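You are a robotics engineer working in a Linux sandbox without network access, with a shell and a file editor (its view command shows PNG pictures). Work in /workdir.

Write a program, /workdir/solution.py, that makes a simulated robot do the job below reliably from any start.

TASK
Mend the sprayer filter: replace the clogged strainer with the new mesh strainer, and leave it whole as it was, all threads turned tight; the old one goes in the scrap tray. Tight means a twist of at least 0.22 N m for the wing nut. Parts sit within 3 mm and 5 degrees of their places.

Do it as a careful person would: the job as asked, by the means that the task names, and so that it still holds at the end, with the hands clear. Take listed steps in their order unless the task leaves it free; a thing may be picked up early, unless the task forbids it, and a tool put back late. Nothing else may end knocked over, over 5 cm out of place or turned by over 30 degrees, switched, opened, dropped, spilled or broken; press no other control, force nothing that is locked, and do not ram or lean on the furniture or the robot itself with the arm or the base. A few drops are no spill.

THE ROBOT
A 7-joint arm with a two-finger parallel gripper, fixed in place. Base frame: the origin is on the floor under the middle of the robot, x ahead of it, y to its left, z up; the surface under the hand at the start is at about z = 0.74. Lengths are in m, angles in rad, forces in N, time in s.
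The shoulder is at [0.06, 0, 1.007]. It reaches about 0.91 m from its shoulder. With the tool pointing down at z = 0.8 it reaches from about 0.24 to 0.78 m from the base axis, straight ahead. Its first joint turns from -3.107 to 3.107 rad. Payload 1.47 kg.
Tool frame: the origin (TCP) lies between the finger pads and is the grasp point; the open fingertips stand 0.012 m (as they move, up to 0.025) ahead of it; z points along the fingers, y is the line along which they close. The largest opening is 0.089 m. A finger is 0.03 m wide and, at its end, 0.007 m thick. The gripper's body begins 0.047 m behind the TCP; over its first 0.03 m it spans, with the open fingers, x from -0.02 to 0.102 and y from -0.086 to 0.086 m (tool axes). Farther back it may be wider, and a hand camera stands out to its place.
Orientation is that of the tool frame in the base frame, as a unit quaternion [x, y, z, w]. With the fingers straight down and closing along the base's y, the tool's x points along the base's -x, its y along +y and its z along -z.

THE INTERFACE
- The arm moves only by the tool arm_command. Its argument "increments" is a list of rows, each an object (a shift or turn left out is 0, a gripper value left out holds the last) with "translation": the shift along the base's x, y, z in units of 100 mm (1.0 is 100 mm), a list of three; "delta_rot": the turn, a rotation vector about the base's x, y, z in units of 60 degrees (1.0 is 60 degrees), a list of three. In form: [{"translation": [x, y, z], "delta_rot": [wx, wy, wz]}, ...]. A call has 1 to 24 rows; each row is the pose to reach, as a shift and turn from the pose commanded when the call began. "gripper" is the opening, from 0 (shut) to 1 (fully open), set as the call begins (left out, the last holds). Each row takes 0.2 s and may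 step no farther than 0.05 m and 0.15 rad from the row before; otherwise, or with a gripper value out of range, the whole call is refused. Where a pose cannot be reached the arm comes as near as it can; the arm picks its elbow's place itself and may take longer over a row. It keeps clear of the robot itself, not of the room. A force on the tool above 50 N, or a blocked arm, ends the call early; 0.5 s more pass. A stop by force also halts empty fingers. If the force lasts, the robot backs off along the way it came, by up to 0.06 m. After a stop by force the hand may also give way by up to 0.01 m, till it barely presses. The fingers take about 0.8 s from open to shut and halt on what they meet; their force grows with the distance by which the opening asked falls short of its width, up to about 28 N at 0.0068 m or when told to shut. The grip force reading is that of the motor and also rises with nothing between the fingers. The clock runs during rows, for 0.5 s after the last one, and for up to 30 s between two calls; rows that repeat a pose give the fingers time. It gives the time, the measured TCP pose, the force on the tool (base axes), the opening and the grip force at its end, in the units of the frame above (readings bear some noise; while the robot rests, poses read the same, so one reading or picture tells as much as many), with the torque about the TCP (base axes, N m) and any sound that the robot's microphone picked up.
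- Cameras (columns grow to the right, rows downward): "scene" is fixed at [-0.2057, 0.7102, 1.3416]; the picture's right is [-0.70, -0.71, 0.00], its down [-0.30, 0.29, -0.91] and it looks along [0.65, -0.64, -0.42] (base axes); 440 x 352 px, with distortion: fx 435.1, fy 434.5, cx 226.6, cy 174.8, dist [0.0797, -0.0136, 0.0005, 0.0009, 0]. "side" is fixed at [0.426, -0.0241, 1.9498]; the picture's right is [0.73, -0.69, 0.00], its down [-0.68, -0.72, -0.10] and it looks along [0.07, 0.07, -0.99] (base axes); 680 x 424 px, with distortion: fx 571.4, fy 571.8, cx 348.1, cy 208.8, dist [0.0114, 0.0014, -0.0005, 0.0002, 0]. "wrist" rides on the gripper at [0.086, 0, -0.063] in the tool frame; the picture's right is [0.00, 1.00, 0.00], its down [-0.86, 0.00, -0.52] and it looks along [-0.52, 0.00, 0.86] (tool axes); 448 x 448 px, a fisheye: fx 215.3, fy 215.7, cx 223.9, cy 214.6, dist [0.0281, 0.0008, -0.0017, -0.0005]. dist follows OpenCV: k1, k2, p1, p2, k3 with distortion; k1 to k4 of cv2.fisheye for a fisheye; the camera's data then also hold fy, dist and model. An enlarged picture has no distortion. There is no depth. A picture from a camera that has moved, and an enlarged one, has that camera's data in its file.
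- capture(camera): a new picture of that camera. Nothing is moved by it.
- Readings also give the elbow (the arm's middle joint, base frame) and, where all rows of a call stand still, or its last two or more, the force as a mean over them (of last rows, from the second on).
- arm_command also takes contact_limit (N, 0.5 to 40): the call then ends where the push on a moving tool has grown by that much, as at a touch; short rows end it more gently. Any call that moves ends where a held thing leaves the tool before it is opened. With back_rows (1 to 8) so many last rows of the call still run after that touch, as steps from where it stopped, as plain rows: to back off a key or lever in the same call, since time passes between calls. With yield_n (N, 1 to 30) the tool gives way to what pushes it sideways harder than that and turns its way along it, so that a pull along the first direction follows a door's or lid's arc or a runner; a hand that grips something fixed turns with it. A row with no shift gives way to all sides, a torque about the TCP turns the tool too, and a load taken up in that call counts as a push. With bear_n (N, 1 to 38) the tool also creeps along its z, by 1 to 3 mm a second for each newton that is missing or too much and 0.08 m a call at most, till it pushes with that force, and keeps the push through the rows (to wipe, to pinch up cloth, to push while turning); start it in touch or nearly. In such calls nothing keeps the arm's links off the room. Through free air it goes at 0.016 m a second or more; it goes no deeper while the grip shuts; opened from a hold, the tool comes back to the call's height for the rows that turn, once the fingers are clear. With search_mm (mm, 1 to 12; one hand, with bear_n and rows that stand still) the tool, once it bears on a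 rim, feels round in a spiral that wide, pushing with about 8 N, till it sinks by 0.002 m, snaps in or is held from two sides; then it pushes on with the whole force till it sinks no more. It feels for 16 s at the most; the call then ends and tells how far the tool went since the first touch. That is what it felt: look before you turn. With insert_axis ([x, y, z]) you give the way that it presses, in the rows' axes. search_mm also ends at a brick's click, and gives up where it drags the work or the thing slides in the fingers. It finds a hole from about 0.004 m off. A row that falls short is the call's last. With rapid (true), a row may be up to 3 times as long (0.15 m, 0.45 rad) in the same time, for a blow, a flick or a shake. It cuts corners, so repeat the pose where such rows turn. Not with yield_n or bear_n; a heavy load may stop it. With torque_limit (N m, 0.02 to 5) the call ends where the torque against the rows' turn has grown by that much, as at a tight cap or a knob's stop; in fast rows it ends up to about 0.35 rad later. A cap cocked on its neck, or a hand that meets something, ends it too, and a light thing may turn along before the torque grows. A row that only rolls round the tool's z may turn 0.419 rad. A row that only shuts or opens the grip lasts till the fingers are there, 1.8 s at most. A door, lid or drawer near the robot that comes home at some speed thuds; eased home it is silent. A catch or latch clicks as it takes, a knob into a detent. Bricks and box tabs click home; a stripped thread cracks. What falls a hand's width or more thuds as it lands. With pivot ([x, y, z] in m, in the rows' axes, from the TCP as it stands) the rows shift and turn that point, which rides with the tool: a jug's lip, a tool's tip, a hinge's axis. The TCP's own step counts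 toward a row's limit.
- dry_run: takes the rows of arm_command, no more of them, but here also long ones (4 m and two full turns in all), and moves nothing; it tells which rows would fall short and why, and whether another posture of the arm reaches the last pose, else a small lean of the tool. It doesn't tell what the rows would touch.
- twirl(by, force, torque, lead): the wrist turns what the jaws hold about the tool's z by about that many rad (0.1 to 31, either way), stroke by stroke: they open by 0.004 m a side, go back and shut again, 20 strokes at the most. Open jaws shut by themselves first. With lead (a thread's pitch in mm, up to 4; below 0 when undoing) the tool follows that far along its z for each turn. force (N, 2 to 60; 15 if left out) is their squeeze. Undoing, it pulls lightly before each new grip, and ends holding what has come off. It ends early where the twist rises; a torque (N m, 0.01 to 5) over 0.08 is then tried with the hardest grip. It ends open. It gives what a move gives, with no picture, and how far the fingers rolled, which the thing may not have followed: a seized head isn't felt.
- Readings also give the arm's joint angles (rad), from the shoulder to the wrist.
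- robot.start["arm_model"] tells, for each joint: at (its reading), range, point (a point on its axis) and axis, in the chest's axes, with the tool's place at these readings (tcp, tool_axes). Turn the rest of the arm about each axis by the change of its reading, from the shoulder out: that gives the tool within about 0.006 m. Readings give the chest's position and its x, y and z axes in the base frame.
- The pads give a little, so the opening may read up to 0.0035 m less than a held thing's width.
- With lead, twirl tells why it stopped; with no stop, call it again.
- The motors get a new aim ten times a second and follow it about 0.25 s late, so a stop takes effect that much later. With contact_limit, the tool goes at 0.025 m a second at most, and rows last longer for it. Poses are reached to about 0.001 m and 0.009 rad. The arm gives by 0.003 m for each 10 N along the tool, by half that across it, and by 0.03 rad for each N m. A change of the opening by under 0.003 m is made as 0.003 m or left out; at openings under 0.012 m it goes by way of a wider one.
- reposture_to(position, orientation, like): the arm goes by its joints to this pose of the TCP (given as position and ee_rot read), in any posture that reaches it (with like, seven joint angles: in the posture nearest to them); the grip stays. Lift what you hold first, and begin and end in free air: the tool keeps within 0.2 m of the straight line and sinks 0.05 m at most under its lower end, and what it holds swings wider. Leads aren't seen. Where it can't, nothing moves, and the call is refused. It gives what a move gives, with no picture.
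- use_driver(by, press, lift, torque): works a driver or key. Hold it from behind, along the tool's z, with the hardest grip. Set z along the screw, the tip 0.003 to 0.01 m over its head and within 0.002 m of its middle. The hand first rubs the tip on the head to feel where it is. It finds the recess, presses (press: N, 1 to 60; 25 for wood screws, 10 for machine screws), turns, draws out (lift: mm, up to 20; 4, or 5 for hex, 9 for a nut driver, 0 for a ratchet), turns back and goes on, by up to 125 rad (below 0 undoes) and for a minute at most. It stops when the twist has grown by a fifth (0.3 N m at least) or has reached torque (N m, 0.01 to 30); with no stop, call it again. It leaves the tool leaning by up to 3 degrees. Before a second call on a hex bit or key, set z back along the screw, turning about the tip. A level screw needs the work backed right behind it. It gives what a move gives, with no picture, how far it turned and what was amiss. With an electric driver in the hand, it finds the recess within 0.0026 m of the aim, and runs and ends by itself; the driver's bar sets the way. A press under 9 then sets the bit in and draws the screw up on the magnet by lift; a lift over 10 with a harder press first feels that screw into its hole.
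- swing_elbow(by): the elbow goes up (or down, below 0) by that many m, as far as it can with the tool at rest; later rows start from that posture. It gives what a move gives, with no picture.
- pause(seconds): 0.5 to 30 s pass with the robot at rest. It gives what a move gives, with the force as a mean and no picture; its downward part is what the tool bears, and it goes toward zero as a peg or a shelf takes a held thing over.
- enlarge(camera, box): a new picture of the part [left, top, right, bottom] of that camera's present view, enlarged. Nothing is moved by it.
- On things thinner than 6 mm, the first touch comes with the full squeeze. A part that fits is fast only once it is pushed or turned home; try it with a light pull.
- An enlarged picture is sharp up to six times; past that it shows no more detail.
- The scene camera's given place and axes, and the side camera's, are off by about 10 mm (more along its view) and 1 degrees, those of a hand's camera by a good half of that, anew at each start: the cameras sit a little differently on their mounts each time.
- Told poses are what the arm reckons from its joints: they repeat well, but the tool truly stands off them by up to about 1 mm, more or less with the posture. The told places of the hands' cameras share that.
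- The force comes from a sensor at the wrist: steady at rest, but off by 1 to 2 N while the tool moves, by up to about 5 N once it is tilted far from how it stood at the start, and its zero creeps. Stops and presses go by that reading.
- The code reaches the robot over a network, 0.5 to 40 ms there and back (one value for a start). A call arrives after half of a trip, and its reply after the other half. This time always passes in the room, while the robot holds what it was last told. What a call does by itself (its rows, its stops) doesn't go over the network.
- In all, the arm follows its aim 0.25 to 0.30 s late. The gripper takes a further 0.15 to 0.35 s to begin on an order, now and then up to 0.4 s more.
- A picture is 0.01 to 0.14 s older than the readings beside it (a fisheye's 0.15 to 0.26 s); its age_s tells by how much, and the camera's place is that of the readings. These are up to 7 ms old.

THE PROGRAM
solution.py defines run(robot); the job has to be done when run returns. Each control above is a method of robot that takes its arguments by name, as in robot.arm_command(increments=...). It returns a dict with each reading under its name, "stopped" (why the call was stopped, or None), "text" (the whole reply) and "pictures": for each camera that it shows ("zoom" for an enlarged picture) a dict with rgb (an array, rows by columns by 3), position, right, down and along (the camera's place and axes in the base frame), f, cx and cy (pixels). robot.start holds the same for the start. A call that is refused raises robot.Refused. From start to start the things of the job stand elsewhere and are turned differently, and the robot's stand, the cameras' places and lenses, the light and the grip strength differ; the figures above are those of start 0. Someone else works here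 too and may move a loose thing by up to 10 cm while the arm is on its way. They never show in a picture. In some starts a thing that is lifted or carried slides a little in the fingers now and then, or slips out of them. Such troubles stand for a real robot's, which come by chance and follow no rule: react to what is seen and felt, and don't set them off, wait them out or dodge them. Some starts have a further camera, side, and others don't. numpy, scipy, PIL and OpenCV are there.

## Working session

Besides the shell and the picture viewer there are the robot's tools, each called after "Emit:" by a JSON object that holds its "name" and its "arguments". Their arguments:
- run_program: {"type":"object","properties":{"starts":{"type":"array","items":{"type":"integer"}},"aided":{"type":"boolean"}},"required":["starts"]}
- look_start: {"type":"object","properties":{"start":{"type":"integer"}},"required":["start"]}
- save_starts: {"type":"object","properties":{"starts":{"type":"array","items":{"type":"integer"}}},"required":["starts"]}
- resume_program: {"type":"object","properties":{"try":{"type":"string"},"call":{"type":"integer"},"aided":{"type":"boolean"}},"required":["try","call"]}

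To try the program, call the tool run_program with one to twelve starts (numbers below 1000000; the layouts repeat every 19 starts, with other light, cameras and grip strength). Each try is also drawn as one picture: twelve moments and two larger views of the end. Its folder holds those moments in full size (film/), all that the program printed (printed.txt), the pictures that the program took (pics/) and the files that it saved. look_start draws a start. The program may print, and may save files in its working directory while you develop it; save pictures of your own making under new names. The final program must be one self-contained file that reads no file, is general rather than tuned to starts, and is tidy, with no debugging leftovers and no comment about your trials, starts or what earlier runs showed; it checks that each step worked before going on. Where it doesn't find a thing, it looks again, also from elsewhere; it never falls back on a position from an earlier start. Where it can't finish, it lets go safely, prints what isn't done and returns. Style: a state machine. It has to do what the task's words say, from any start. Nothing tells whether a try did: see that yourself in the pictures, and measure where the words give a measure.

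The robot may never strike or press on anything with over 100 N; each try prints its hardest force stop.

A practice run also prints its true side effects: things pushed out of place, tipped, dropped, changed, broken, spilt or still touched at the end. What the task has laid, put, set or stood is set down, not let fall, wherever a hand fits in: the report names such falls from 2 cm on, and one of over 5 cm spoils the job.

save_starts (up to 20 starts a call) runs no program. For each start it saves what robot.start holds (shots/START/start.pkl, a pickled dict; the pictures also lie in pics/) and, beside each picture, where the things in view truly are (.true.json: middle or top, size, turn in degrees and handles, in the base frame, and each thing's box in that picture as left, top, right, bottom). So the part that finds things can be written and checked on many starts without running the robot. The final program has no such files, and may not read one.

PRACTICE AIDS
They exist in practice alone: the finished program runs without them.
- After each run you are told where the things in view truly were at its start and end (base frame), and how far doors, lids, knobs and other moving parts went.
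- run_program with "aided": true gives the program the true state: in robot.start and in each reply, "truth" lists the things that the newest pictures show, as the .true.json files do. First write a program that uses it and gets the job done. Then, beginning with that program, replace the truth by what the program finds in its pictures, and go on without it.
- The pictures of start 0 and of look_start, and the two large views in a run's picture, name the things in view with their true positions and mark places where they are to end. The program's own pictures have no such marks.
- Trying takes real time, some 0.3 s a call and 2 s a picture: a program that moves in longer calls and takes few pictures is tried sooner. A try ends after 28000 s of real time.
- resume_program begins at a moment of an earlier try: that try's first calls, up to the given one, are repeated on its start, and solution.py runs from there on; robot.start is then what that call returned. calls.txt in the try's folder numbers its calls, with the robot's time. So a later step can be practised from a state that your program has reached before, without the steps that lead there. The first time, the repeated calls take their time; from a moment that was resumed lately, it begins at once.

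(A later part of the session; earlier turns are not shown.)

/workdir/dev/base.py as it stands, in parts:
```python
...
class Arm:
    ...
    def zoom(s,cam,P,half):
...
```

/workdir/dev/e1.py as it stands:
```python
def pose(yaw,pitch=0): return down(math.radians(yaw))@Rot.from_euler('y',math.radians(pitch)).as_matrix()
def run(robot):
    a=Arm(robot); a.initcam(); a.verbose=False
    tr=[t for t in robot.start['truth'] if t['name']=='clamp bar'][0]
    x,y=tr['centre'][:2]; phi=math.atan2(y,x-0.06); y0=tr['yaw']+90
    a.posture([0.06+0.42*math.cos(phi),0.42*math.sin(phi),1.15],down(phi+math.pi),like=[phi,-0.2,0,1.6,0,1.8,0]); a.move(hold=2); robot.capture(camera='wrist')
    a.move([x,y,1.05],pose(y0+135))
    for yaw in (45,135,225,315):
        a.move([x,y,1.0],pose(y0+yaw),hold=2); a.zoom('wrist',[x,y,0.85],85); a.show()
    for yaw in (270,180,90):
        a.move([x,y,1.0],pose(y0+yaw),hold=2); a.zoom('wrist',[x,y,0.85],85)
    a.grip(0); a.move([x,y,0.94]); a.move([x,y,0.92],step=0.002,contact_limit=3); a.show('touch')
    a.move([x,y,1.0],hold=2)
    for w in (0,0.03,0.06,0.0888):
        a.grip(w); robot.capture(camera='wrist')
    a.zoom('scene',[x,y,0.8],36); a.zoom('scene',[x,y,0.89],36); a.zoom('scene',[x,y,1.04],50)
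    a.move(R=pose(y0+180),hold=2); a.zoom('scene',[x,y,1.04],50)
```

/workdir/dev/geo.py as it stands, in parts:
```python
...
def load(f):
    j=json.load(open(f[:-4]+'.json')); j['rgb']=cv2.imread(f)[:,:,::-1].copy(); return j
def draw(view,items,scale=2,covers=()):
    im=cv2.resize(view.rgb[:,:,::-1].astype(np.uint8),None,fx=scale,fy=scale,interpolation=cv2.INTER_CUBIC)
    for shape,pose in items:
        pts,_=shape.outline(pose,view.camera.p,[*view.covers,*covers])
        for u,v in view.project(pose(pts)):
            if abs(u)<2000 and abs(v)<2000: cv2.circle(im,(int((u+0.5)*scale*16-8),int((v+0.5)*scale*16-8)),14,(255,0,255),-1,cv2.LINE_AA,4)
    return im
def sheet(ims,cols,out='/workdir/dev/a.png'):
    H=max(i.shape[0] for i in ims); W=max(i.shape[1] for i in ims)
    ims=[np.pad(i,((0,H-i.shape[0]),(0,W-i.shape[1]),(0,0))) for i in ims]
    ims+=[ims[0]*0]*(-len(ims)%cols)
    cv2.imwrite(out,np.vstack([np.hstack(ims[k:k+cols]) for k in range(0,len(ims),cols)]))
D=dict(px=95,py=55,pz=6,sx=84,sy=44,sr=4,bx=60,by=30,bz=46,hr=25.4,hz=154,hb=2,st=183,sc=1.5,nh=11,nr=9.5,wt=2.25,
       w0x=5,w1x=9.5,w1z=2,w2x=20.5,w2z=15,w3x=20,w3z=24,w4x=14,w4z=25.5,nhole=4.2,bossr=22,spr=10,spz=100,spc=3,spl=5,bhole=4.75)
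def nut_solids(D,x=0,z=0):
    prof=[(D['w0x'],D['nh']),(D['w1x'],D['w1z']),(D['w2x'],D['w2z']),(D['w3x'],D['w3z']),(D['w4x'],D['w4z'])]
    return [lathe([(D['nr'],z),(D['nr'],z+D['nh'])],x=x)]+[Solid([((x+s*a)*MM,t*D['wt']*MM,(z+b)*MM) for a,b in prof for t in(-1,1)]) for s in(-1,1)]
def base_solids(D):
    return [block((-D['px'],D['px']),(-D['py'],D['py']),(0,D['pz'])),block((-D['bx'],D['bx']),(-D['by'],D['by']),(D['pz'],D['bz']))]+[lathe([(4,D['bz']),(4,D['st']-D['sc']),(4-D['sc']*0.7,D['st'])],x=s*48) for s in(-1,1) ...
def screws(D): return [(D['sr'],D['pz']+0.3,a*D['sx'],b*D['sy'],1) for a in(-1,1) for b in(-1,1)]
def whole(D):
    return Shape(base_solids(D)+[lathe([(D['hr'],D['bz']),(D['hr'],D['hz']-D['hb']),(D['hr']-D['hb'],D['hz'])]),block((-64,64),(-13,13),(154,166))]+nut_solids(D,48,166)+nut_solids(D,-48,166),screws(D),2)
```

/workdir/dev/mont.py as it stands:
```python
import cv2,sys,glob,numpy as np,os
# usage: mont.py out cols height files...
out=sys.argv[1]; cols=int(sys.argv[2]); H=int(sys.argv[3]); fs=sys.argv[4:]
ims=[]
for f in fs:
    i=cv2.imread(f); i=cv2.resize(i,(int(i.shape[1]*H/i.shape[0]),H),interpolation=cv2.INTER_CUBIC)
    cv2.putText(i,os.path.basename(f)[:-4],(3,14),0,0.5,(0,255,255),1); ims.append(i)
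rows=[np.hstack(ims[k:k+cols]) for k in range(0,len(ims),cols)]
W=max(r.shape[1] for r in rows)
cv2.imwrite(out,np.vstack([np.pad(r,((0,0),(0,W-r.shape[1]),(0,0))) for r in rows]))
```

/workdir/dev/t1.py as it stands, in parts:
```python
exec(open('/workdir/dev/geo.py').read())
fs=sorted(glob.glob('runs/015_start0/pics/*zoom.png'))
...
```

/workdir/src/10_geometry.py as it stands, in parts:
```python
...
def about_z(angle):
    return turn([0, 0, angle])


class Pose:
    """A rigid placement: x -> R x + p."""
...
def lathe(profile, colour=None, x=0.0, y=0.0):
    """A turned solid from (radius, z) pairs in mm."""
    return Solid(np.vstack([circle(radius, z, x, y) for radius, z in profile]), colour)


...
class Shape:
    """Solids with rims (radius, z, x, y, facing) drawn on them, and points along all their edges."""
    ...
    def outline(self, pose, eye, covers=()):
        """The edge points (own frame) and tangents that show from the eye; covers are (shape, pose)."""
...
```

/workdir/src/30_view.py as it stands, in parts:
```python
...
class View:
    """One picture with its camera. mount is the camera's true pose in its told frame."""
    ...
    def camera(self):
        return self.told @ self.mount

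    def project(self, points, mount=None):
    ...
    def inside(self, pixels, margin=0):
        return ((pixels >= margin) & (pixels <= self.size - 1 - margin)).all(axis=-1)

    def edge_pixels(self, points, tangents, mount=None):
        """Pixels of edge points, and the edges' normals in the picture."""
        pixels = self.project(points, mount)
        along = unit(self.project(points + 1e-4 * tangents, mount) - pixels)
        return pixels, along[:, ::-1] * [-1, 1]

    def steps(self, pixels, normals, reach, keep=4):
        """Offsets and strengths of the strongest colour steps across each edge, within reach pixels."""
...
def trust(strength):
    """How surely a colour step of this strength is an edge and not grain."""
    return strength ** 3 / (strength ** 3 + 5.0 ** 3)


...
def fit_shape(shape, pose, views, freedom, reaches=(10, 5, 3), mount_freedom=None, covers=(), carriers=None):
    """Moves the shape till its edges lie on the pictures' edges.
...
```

View /workdir/dev/a.png

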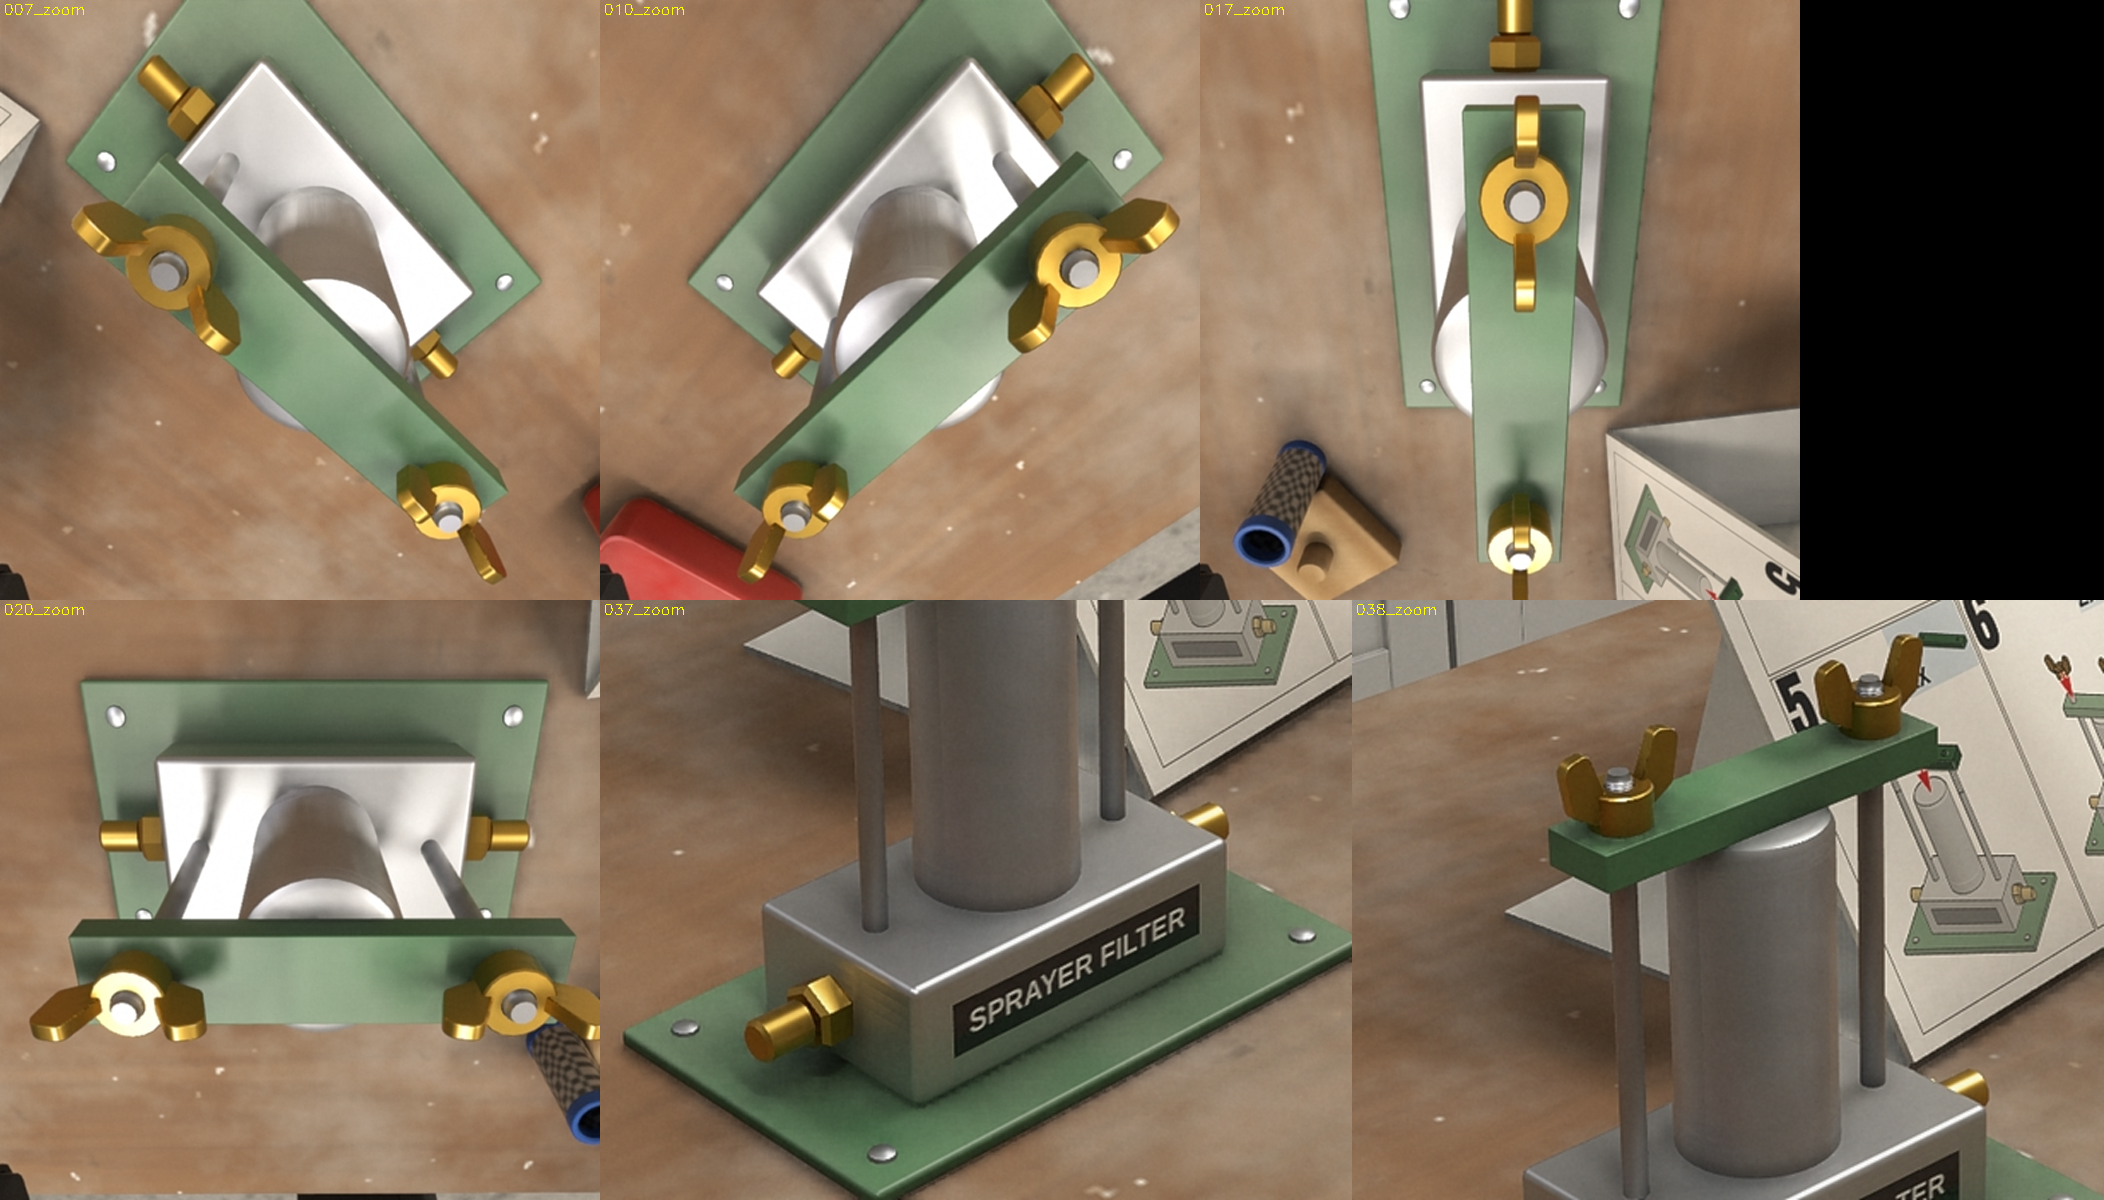

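```bash
cd /workdir && cat > dev/t2.py <<'EOF'
exec(open('/workdir/dev/geo.py').read())
import time
D.update(px=100,py=60,bx=63,by=34,sx=88,sy=48,st=182,nh=10)
def truthpose(s):
    t=[t for t in json.load(open(f'shots/{s}/pics/000_wrist.true.json'))['things']+json.load(open(f'shots/{s}/pics/000_scene.true.json'))['things'] if t['name']=='clamp bar'][0]
    return Pose([*t['centre'][:2],0.74],about_z(math.radians(t['yaw'])))
sets=[]
for s in (0,1,7,16):
    fs=sorted(glob.glob(f'runs/015_start{s}/pics/*zoom.png'))
    sets.append(dict(V=[View(load(f)) for f in fs[:7]],S=[View(load(f)) for f in fs[7:9]],P=truthpose(s)))
def score(sh,covers=None,blur=1.0):
    tot=[]
    for st in sets:
        for v in st['V']+st['S']:
            pts,tan=sh.outline(st['P'],v.camera.p,[(covers,st['P'])] if covers else [])
            px,n=v.edge_pixels(st['P'](pts),tan@st['P'].R.T)
            ok=v.inside(px,3)
            if ok.sum()<2: continue
            o,g=v.steps(px[ok],n[ok],4)
            tot.append((trust(g)*np.sqrt(g/(g.max(1,keepdims=True)+1e-9))*np.exp(-0.5*(o/blur)**2)).max(1))
    return np.concatenate(tot).mean()
def refit(first=False):
    sh=whole(D)
    for st in sets:
        fit=fit_shape(sh,st['P'],st['V'],[.003,.003,.0002,0,0,.02],reaches=(25,20,12,8,5,3) if first else (5,3),mount_freedom=[.006]*3+[.01]*3)
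        for v in st['V']: v.mount=fit.mount
        st['P']=fit.pose
        f2=fit_shape(sh,fit.pose,st['S'],[0]*6,reaches=(50,40,25,12,8,5,3) if first else (5,3),mount_freedom=[.01]*3+[.02]*3)
        for v in st['S']: v.mount=f2.mount
        print(fit.pose.p*1000,'%.2f'%math.degrees(fit.pose.yaw),fit.mount.p*1000,np.degrees(Rotation.from_matrix(fit.mount.R).as_rotvec()),'%.2f %.2f'%(fit.support,f2.support))
parts={'px':lambda D:Shape(base_solids(D)[:1],[],3),'bx':lambda D:Shape(base_solids(D)[1:2],[],3),'st':lambda D:Shape(base_solids(D)[2:],[],1.5),
 'sx':lambda D:Shape(base_solids(D)[:1],screws(D),3),'nh':lambda D:Shape(nut_solids(D,48,166)+nut_solids(D,-48,166),[],2),
 'hr':lambda D:Shape([lathe([(D['hr'],D['bz']),(D['hr'],D['hz']-D['hb']),(D['hr']-D['hb'],D['hz'])])],[],2)}
groups={'px':['px','py','pz'],'bx':['bx','by'],'sx':['sx','sy','sr'],'st':['st'],'hr':['hr','hb'],'nh':['nh','nr','wt','w0x','w1x','w1z','w2x','w2z','w3x','w3z','w4x','w4z']}
if __name__=='__main__':
    t=time.time(); refit(True); print(time.time()-t)
    for it,span in enumerate((3,1.5)):
        cov=whole(D)
        for g in ('px','bx','sx'):
            for k in groups[g]:
                vals=D[k]+np.linspace(-span,span,7); sc=[]
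                for x in vals:
                    E=dict(D); E[k]=x; sc.append(score(parts[g](E),Shape(cov.solids[2:] if g=='bx' else cov.solids[1:],[],10)))
                D[k]=float(vals[int(np.argmax(sc))]); print(k,D[k],np.round(sc,3))
        refit()
    pickle.dump((D,[(st['P'].p,st['P'].R,st['V'][0].mount.p,st['V'][0].mount.R,st['S'][0].mount.p,st['S'][0].mount.R) for st in sets]),open('dev/cal.pkl','wb'))
    st=sets[0]; sh=whole(D)
    sheet([draw(v,[(sh,st['P'])],1.5) for v in (st['V'][0],st['V'][5],st['V'][6],st['S'][0],st['S'][1],sets[2]['V'][1])],3)
EOF
time python3 dev/t2.py
```

```text
[520.7539  70.8828 740.0041] -89.81 [-4.2741  3.5561  7.996 ] [-0.5682  0.1138 -0.0089] 0.69 0.78
[458.0361 487.8936 740.0096] -45.12 [ 0.7449  6.4867 -6.7442] [-0.2632 -0.1537 -0.0577] 0.70 0.81
[520.6758  70.3151 739.9966] -90.47 [2.294  5.9312 1.4033] [ 0.3425  0.1441 -0.0767] 0.67 0.78
[318.6769 558.9593 739.9905] -44.59 [-4.1583 -0.9705 -3.4373] [0.0644 0.3389 0.2389] 0.70 0.79
3.335498809814453
px 99.0 [0.38  0.454 0.535 0.474 0.411 0.397 0.373]
py 59.0 [0.212 0.388 0.697 0.535 0.458 0.315 0.251]
pz 5.0 [0.641 0.721 0.731 0.697 0.637 0.572 0.533]
bx 63.0 [0.321 0.363 0.421 0.455 0.421 0.364 0.318]
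by 34.0 [0.328 0.345 0.336 0.455 0.427 0.372 0.264]
sx 86.0 [0.57  0.592 0.587 0.56  0.546 0.541 0.53 ]
sy 46.0 [0.633 0.668 0.654 0.592 0.547 0.532 0.527]
sr 3.0 [0.538 0.569 0.703 0.668 0.562 0.502 0.484]
[520.7077  70.9374 740.0022] -89.61 [-4.5071  3.4377  8.3227] [-0.5916  0.2062 -0.1859] 0.76 0.79
[458.0263 487.8248 740.0353] -45.14 [ 0.8683  6.4468 -6.1628] [-0.2433 -0.1866 -0.0849] 0.77 0.82
[520.6681  70.307  740.0007] -90.45 [2.2331 5.3966 1.7849] [ 0.1968  0.1659 -0.1162] 0.75 0.78
[318.6162 558.9182 739.9879] -44.48 [-4.391  -1.4576 -2.7672] [-0.0585  0.4208  0.1345] 0.78 0.80
px 99.0 [0.623 0.669 0.751 0.82  0.788 0.712 0.669]
py 59.0 [0.302 0.465 0.72  0.82  0.651 0.548 0.558]
pz 5.0 [0.744 0.786 0.816 0.82  0.796 0.754 0.714]
bx 62.5 [0.42  0.464 0.494 0.462 0.439 0.453 0.411]
by 34.0 [0.335 0.354 0.423 0.494 0.484 0.419 0.398]
sx 86.0 [0.667 0.708 0.745 0.757 0.755 0.74  0.704]
sy 46.0 [0.684 0.722 0.752 0.757 0.741 0.711 0.676]
sr 3.5 [0.594 0.618 0.675 0.757 0.8   0.746 0.663]
[520.7029  70.9343 740.0013] -89.37 [-4.8372  3.3983  8.3951] [-0.6086  0.3326 -0.3966] 0.77 0.79
[458.0608 487.789  740.0626] -45.22 [ 0.996   6.4457 -6.1686] [-0.2473 -0.2309 -0.0081] 0.78 0.82
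[520.6633  70.2967 740.0046] -90.36 [2.1358 5.331  1.9007] [ 0.182   0.2027 -0.1927] 0.76 0.78
[318.6456 558.8826 739.9873] -44.41 [-4.4479 -1.4859 -2.7496] [-0.0687  0.4422  0.0809] 0.79 0.80
real	0m14.430s
user	0m14.366s
sys	0m0.348s
```

View /workdir/dev/a.png

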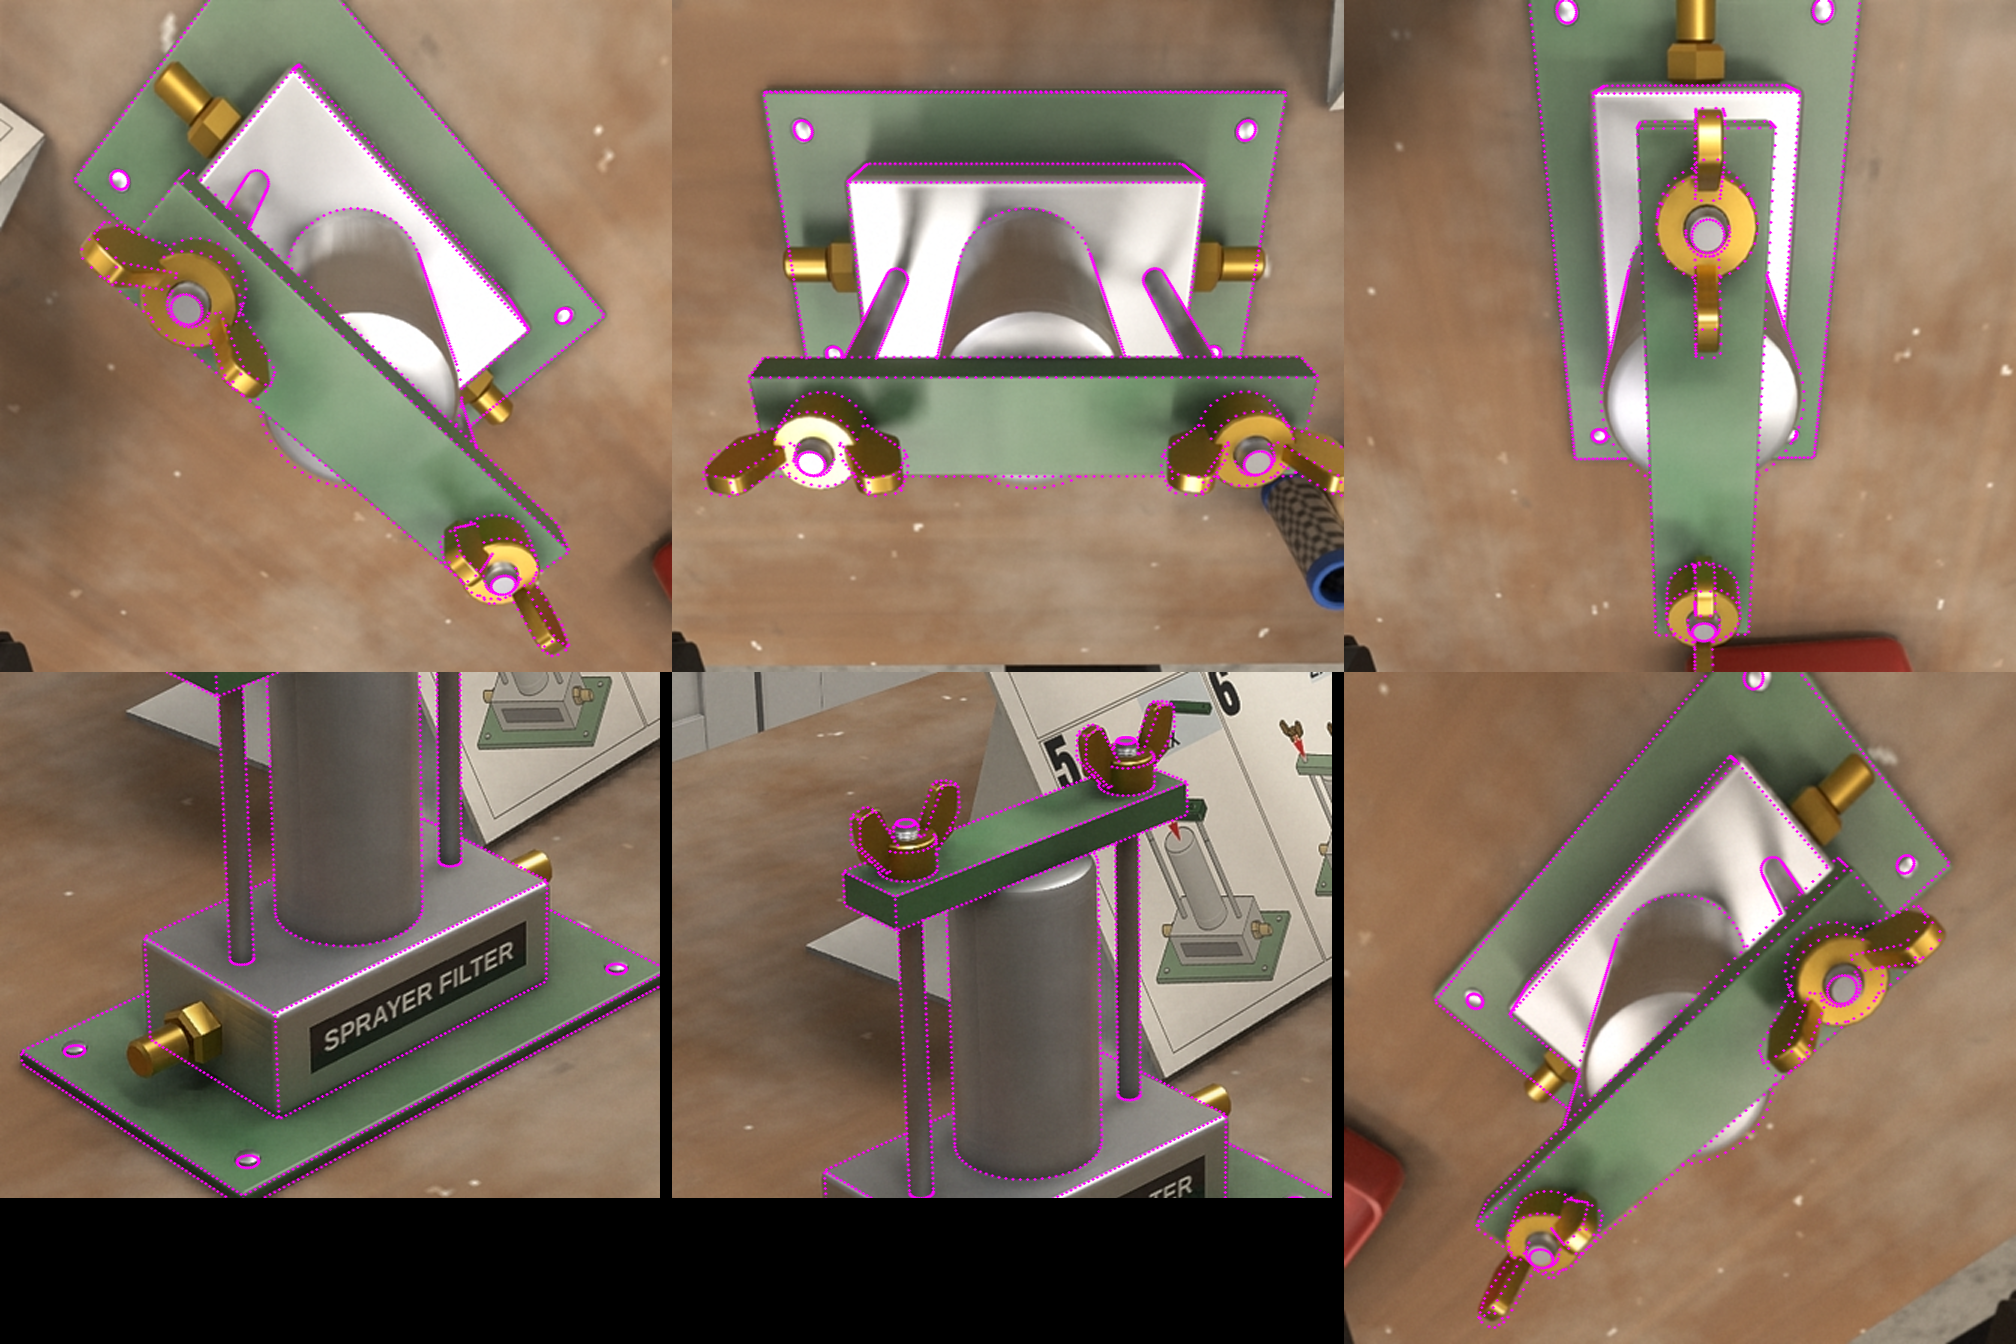

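```bash
cd /workdir && cat > dev/t3.py <<'EOF'
src=open('/workdir/dev/t2.py').read().split("if __name__")[0]; exec(src)
D0,cal=pickle.load(open('dev/cal.pkl','rb')); D.update(D0); D.update(sr=4,pz=5)
for st,c in zip(sets,cal):
    st['P']=Pose(c[0],c[1])
    for v in st['V']: v.mount=Pose(c[2],c[3])
    for v in st['S']: v.mount=Pose(c[4],c[5])
D['hb2']=2
parts['hr']=lambda D:Shape([lathe([(D['hr'],D['bz']),(D['hr'],D['hz']-D['hb']),(D['hr']-0.3*D['hb'],D['hz']-0.3*D['hb']),(D['hr']-D['hb'],D['hz'])])],[],2)
groups['st']=['st','sc']
for it,span in enumerate((2.4,1.2,0.6)):
    cov=whole(D)
    for g in ('hr','st','nh'):
        for k in groups[g]:
            vals=D[k]+np.linspace(-span,span,7)*(0.4 if k in('wt','sc','nr','hr','hb') else 1); sc=[]
            others={'hr':cov.solids[5:],'st':cov.solids[4:],'nh':cov.solids[2:4]}[g]
            for x in vals:
                E=dict(D); E[k]=x; sc.append(score(parts[g](E),Shape(others,[],10),1.2))
            D[k]=round(float(vals[int(np.argmax(sc))]),2)
            if it==2: print(k,D[k],np.round(sc,3))
    refit()
print(D)
pickle.dump((D,[(st['P'].p,st['P'].R,st['V'][0].mount.p,st['V'][0].mount.R,st['S'][0].mount.p,st['S'][0].mount.R) for st in sets]),open('dev/cal2.pkl','wb'))
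sh=whole(D); ims=[]
for st,v,x in [(sets[0],sets[0]['V'][0],48),(sets[0],sets[0]['V'][5],48),(sets[0],sets[0]['V'][6],-48),(sets[0],sets[0]['S'][1],48),(sets[0],sets[0]['S'][1],-48),(sets[1],sets[1]['V'][2],48)]:
    im=draw(v,[(sh,st['P'])],4); u,w=(v.project(st['P']([x*MM,0,.18]))*4).astype(int); im=np.pad(im,((300,300),(300,300),(0,0))); ims.append(im[w:w+600,u:u+600])
sheet(ims,3)
EOF
time python3 dev/t3.py
```

```text
[520.714   70.8955 739.9965] -89.08 [-5.2129  3.5016  8.4915] [-0.6006  0.4799 -0.6444] 0.81 0.82
[458.0559 487.8225 740.0909] -45.30 [ 1.2146  6.5484 -6.0179] [-0.2311 -0.2948  0.067 ] 0.80 0.83
[520.6692  70.3081 740.0094] -90.29 [2.0719 5.4437 1.9798] [ 0.1962  0.2305 -0.2586] 0.79 0.82
[318.6535 558.902  739.987 ] -44.31 [-4.5989 -1.3572 -2.6828] [-0.0533  0.4925 -0.0075] 0.82 0.83
[520.7179  70.8967 739.9912] -88.80 [-5.6055  3.5188  8.5422] [-0.5971  0.6283 -0.8858] 0.81 0.82
[458.0559 487.8312 740.1209] -45.39 [ 1.3343  6.5748 -6.0208] [-0.2266 -0.3377  0.1373] 0.81 0.83
[520.6733  70.3082 740.0146] -90.21 [1.9635 5.4472 2.01  ] [ 0.2005  0.27   -0.3255] 0.80 0.83
[318.6537 558.9128 739.9849] -44.23 [-4.7399 -1.3514 -2.6364] [-0.0486  0.5389 -0.0831] 0.83 0.83
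hr 25.08 [0.713 0.739 0.754 0.758 0.753 0.737 0.713]
hb 3.68 [0.754 0.755 0.757 0.758 0.76  0.762 0.763]
st 182.2 [0.812 0.829 0.843 0.852 0.854 0.848 0.834]
sc 1.5 [0.845 0.851 0.854 0.854 0.852 0.847 0.839]
nh 11.6 [0.718 0.729 0.737 0.741 0.74  0.736 0.729]
nr 9.18 [0.714 0.727 0.736 0.741 0.74  0.733 0.721]
wt 2.01 [0.727 0.738 0.742 0.741 0.733 0.719 0.701]
w0x 6.6 [0.728 0.736 0.741 0.742 0.737 0.729 0.72 ]
w1x 10.1 [0.744 0.744 0.743 0.742 0.741 0.741 0.74 ]
w1z 2.4 [0.743 0.742 0.742 0.744 0.743 0.742 0.741]
w2x 19.3 [0.735 0.74  0.743 0.744 0.741 0.739 0.736]
w2z 10.8 [0.748 0.747 0.745 0.744 0.74  0.737 0.735]
w3x 19.8 [0.733 0.741 0.745 0.748 0.748 0.747 0.741]
w3z 23.4 [0.746 0.748 0.749 0.748 0.745 0.743 0.74 ]
w4x 12.2 [0.744 0.748 0.749 0.749 0.747 0.743 0.738]
w4z 25.5 [0.745 0.748 0.749 0.749 0.748 0.746 0.741]
[520.7194  70.8995 739.9859] -88.51 [-6.0052  3.5831  8.5246] [-0.5918  0.7785 -1.1291] 0.82 0.82
[458.0577 487.8332 740.1514] -45.47 [ 1.449   6.6166 -6.0905] [-0.2257 -0.3789  0.206 ] 0.81 0.83
[520.6733  70.307  740.0196] -90.13 [1.8371 5.4912 1.9823] [ 0.2066  0.3154 -0.3983] 0.80 0.83
[318.6548 558.9085 739.9832] -44.14 [-4.8718 -1.3045 -2.6835] [-0.0453  0.5827 -0.1552] 0.83 0.83
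{'px': 99.0, 'py': 59.0, 'pz': 5, 'sx': 86.0, 'sy': 46.0, 'sr': 4, 'bx': 62.5, 'by': 34.0, 'bz': 46, 'hr': 25.08, 'hz': 154, 'hb': 3.68, 'st': 182.2, 'sc': 1.5, 'nh': 11.6, 'nr': 9.18, 'wt': 2.01, 'w0x': 6.6, 'w1x': 10.1, 'w1z': 2.4, 'w2x': 19.3, 'w2z': 10.8, 'w3x': 19.8, 'w3z': 23.4, 'w4x': 12.2, 'w4z': 25.5, 'nhole': 4.2, 'bossr': 22, 'spr': 10, 'spz': 100, 'spc': 3, 'spl': 5, 'bhole': 4.75, 'hb2': 2}
real	0m27.801s
user	0m27.743s
sys	0m0.251s
```

View /workdir/dev/a.png

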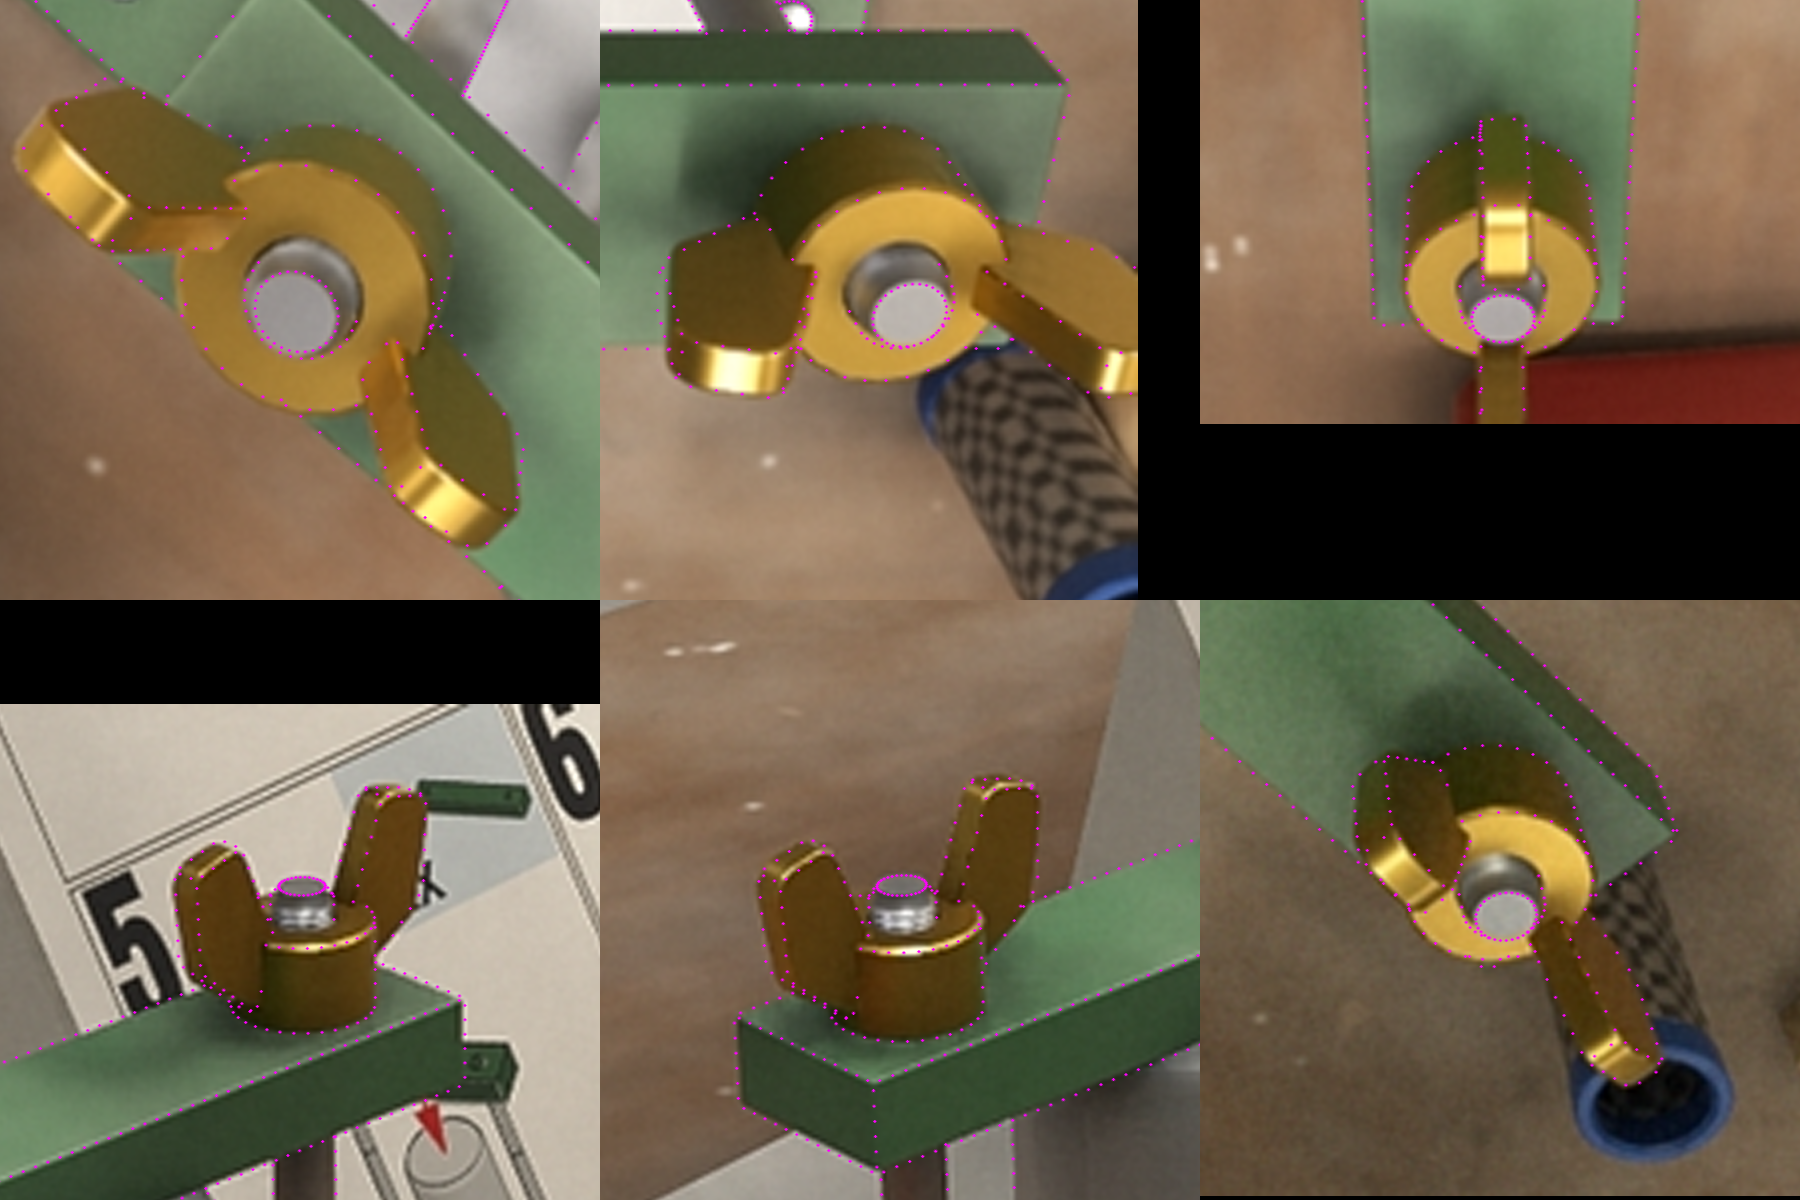

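```bash
cd /workdir && python3 dev/mont.py dev/a.png 5 400 $(ls runs/014_start0/pics/*zoom.png | sed -n '2,4p;5p;7p;8p;10p;11p;13p;14p;16p;17p;19p;20p;22p;23,26p'); python3 - <<'EOF'
import json
print(json.load(open('/workdir/runs/014_start0/pics/319_zoom.json')))
print(json.load(open('/workdir/runs/014_start0/pics/304_wrist.json')))
EOF
```

```text
{'position': [0.3808, 0.1345, 0.8732], 'right': [-1.0, 0.0013, 0.0036], 'down': [0.003, 0.8562, 0.5167], 'along': [-0.0024, 0.5167, -0.8562], 'f': 1033.2, 'cx': 223.2, 'cy': 151.1, 'age_s': 0.193}
{'position': [0.398, -0.1532, 0.9425], 'right': [-1.0, -0.002, 0.001], 'down': [-0.0013, 0.8543, 0.5198], 'along': [-0.0019, 0.5198, -0.8543], 'f': 215.3, 'cx': 223.9, 'cy': 214.6, 'fy': 215.7, 'dist': [0.0281, 0.0008, -0.0017, -0.0005], 'model': 'fisheye', 'age_s': 0.188}
```

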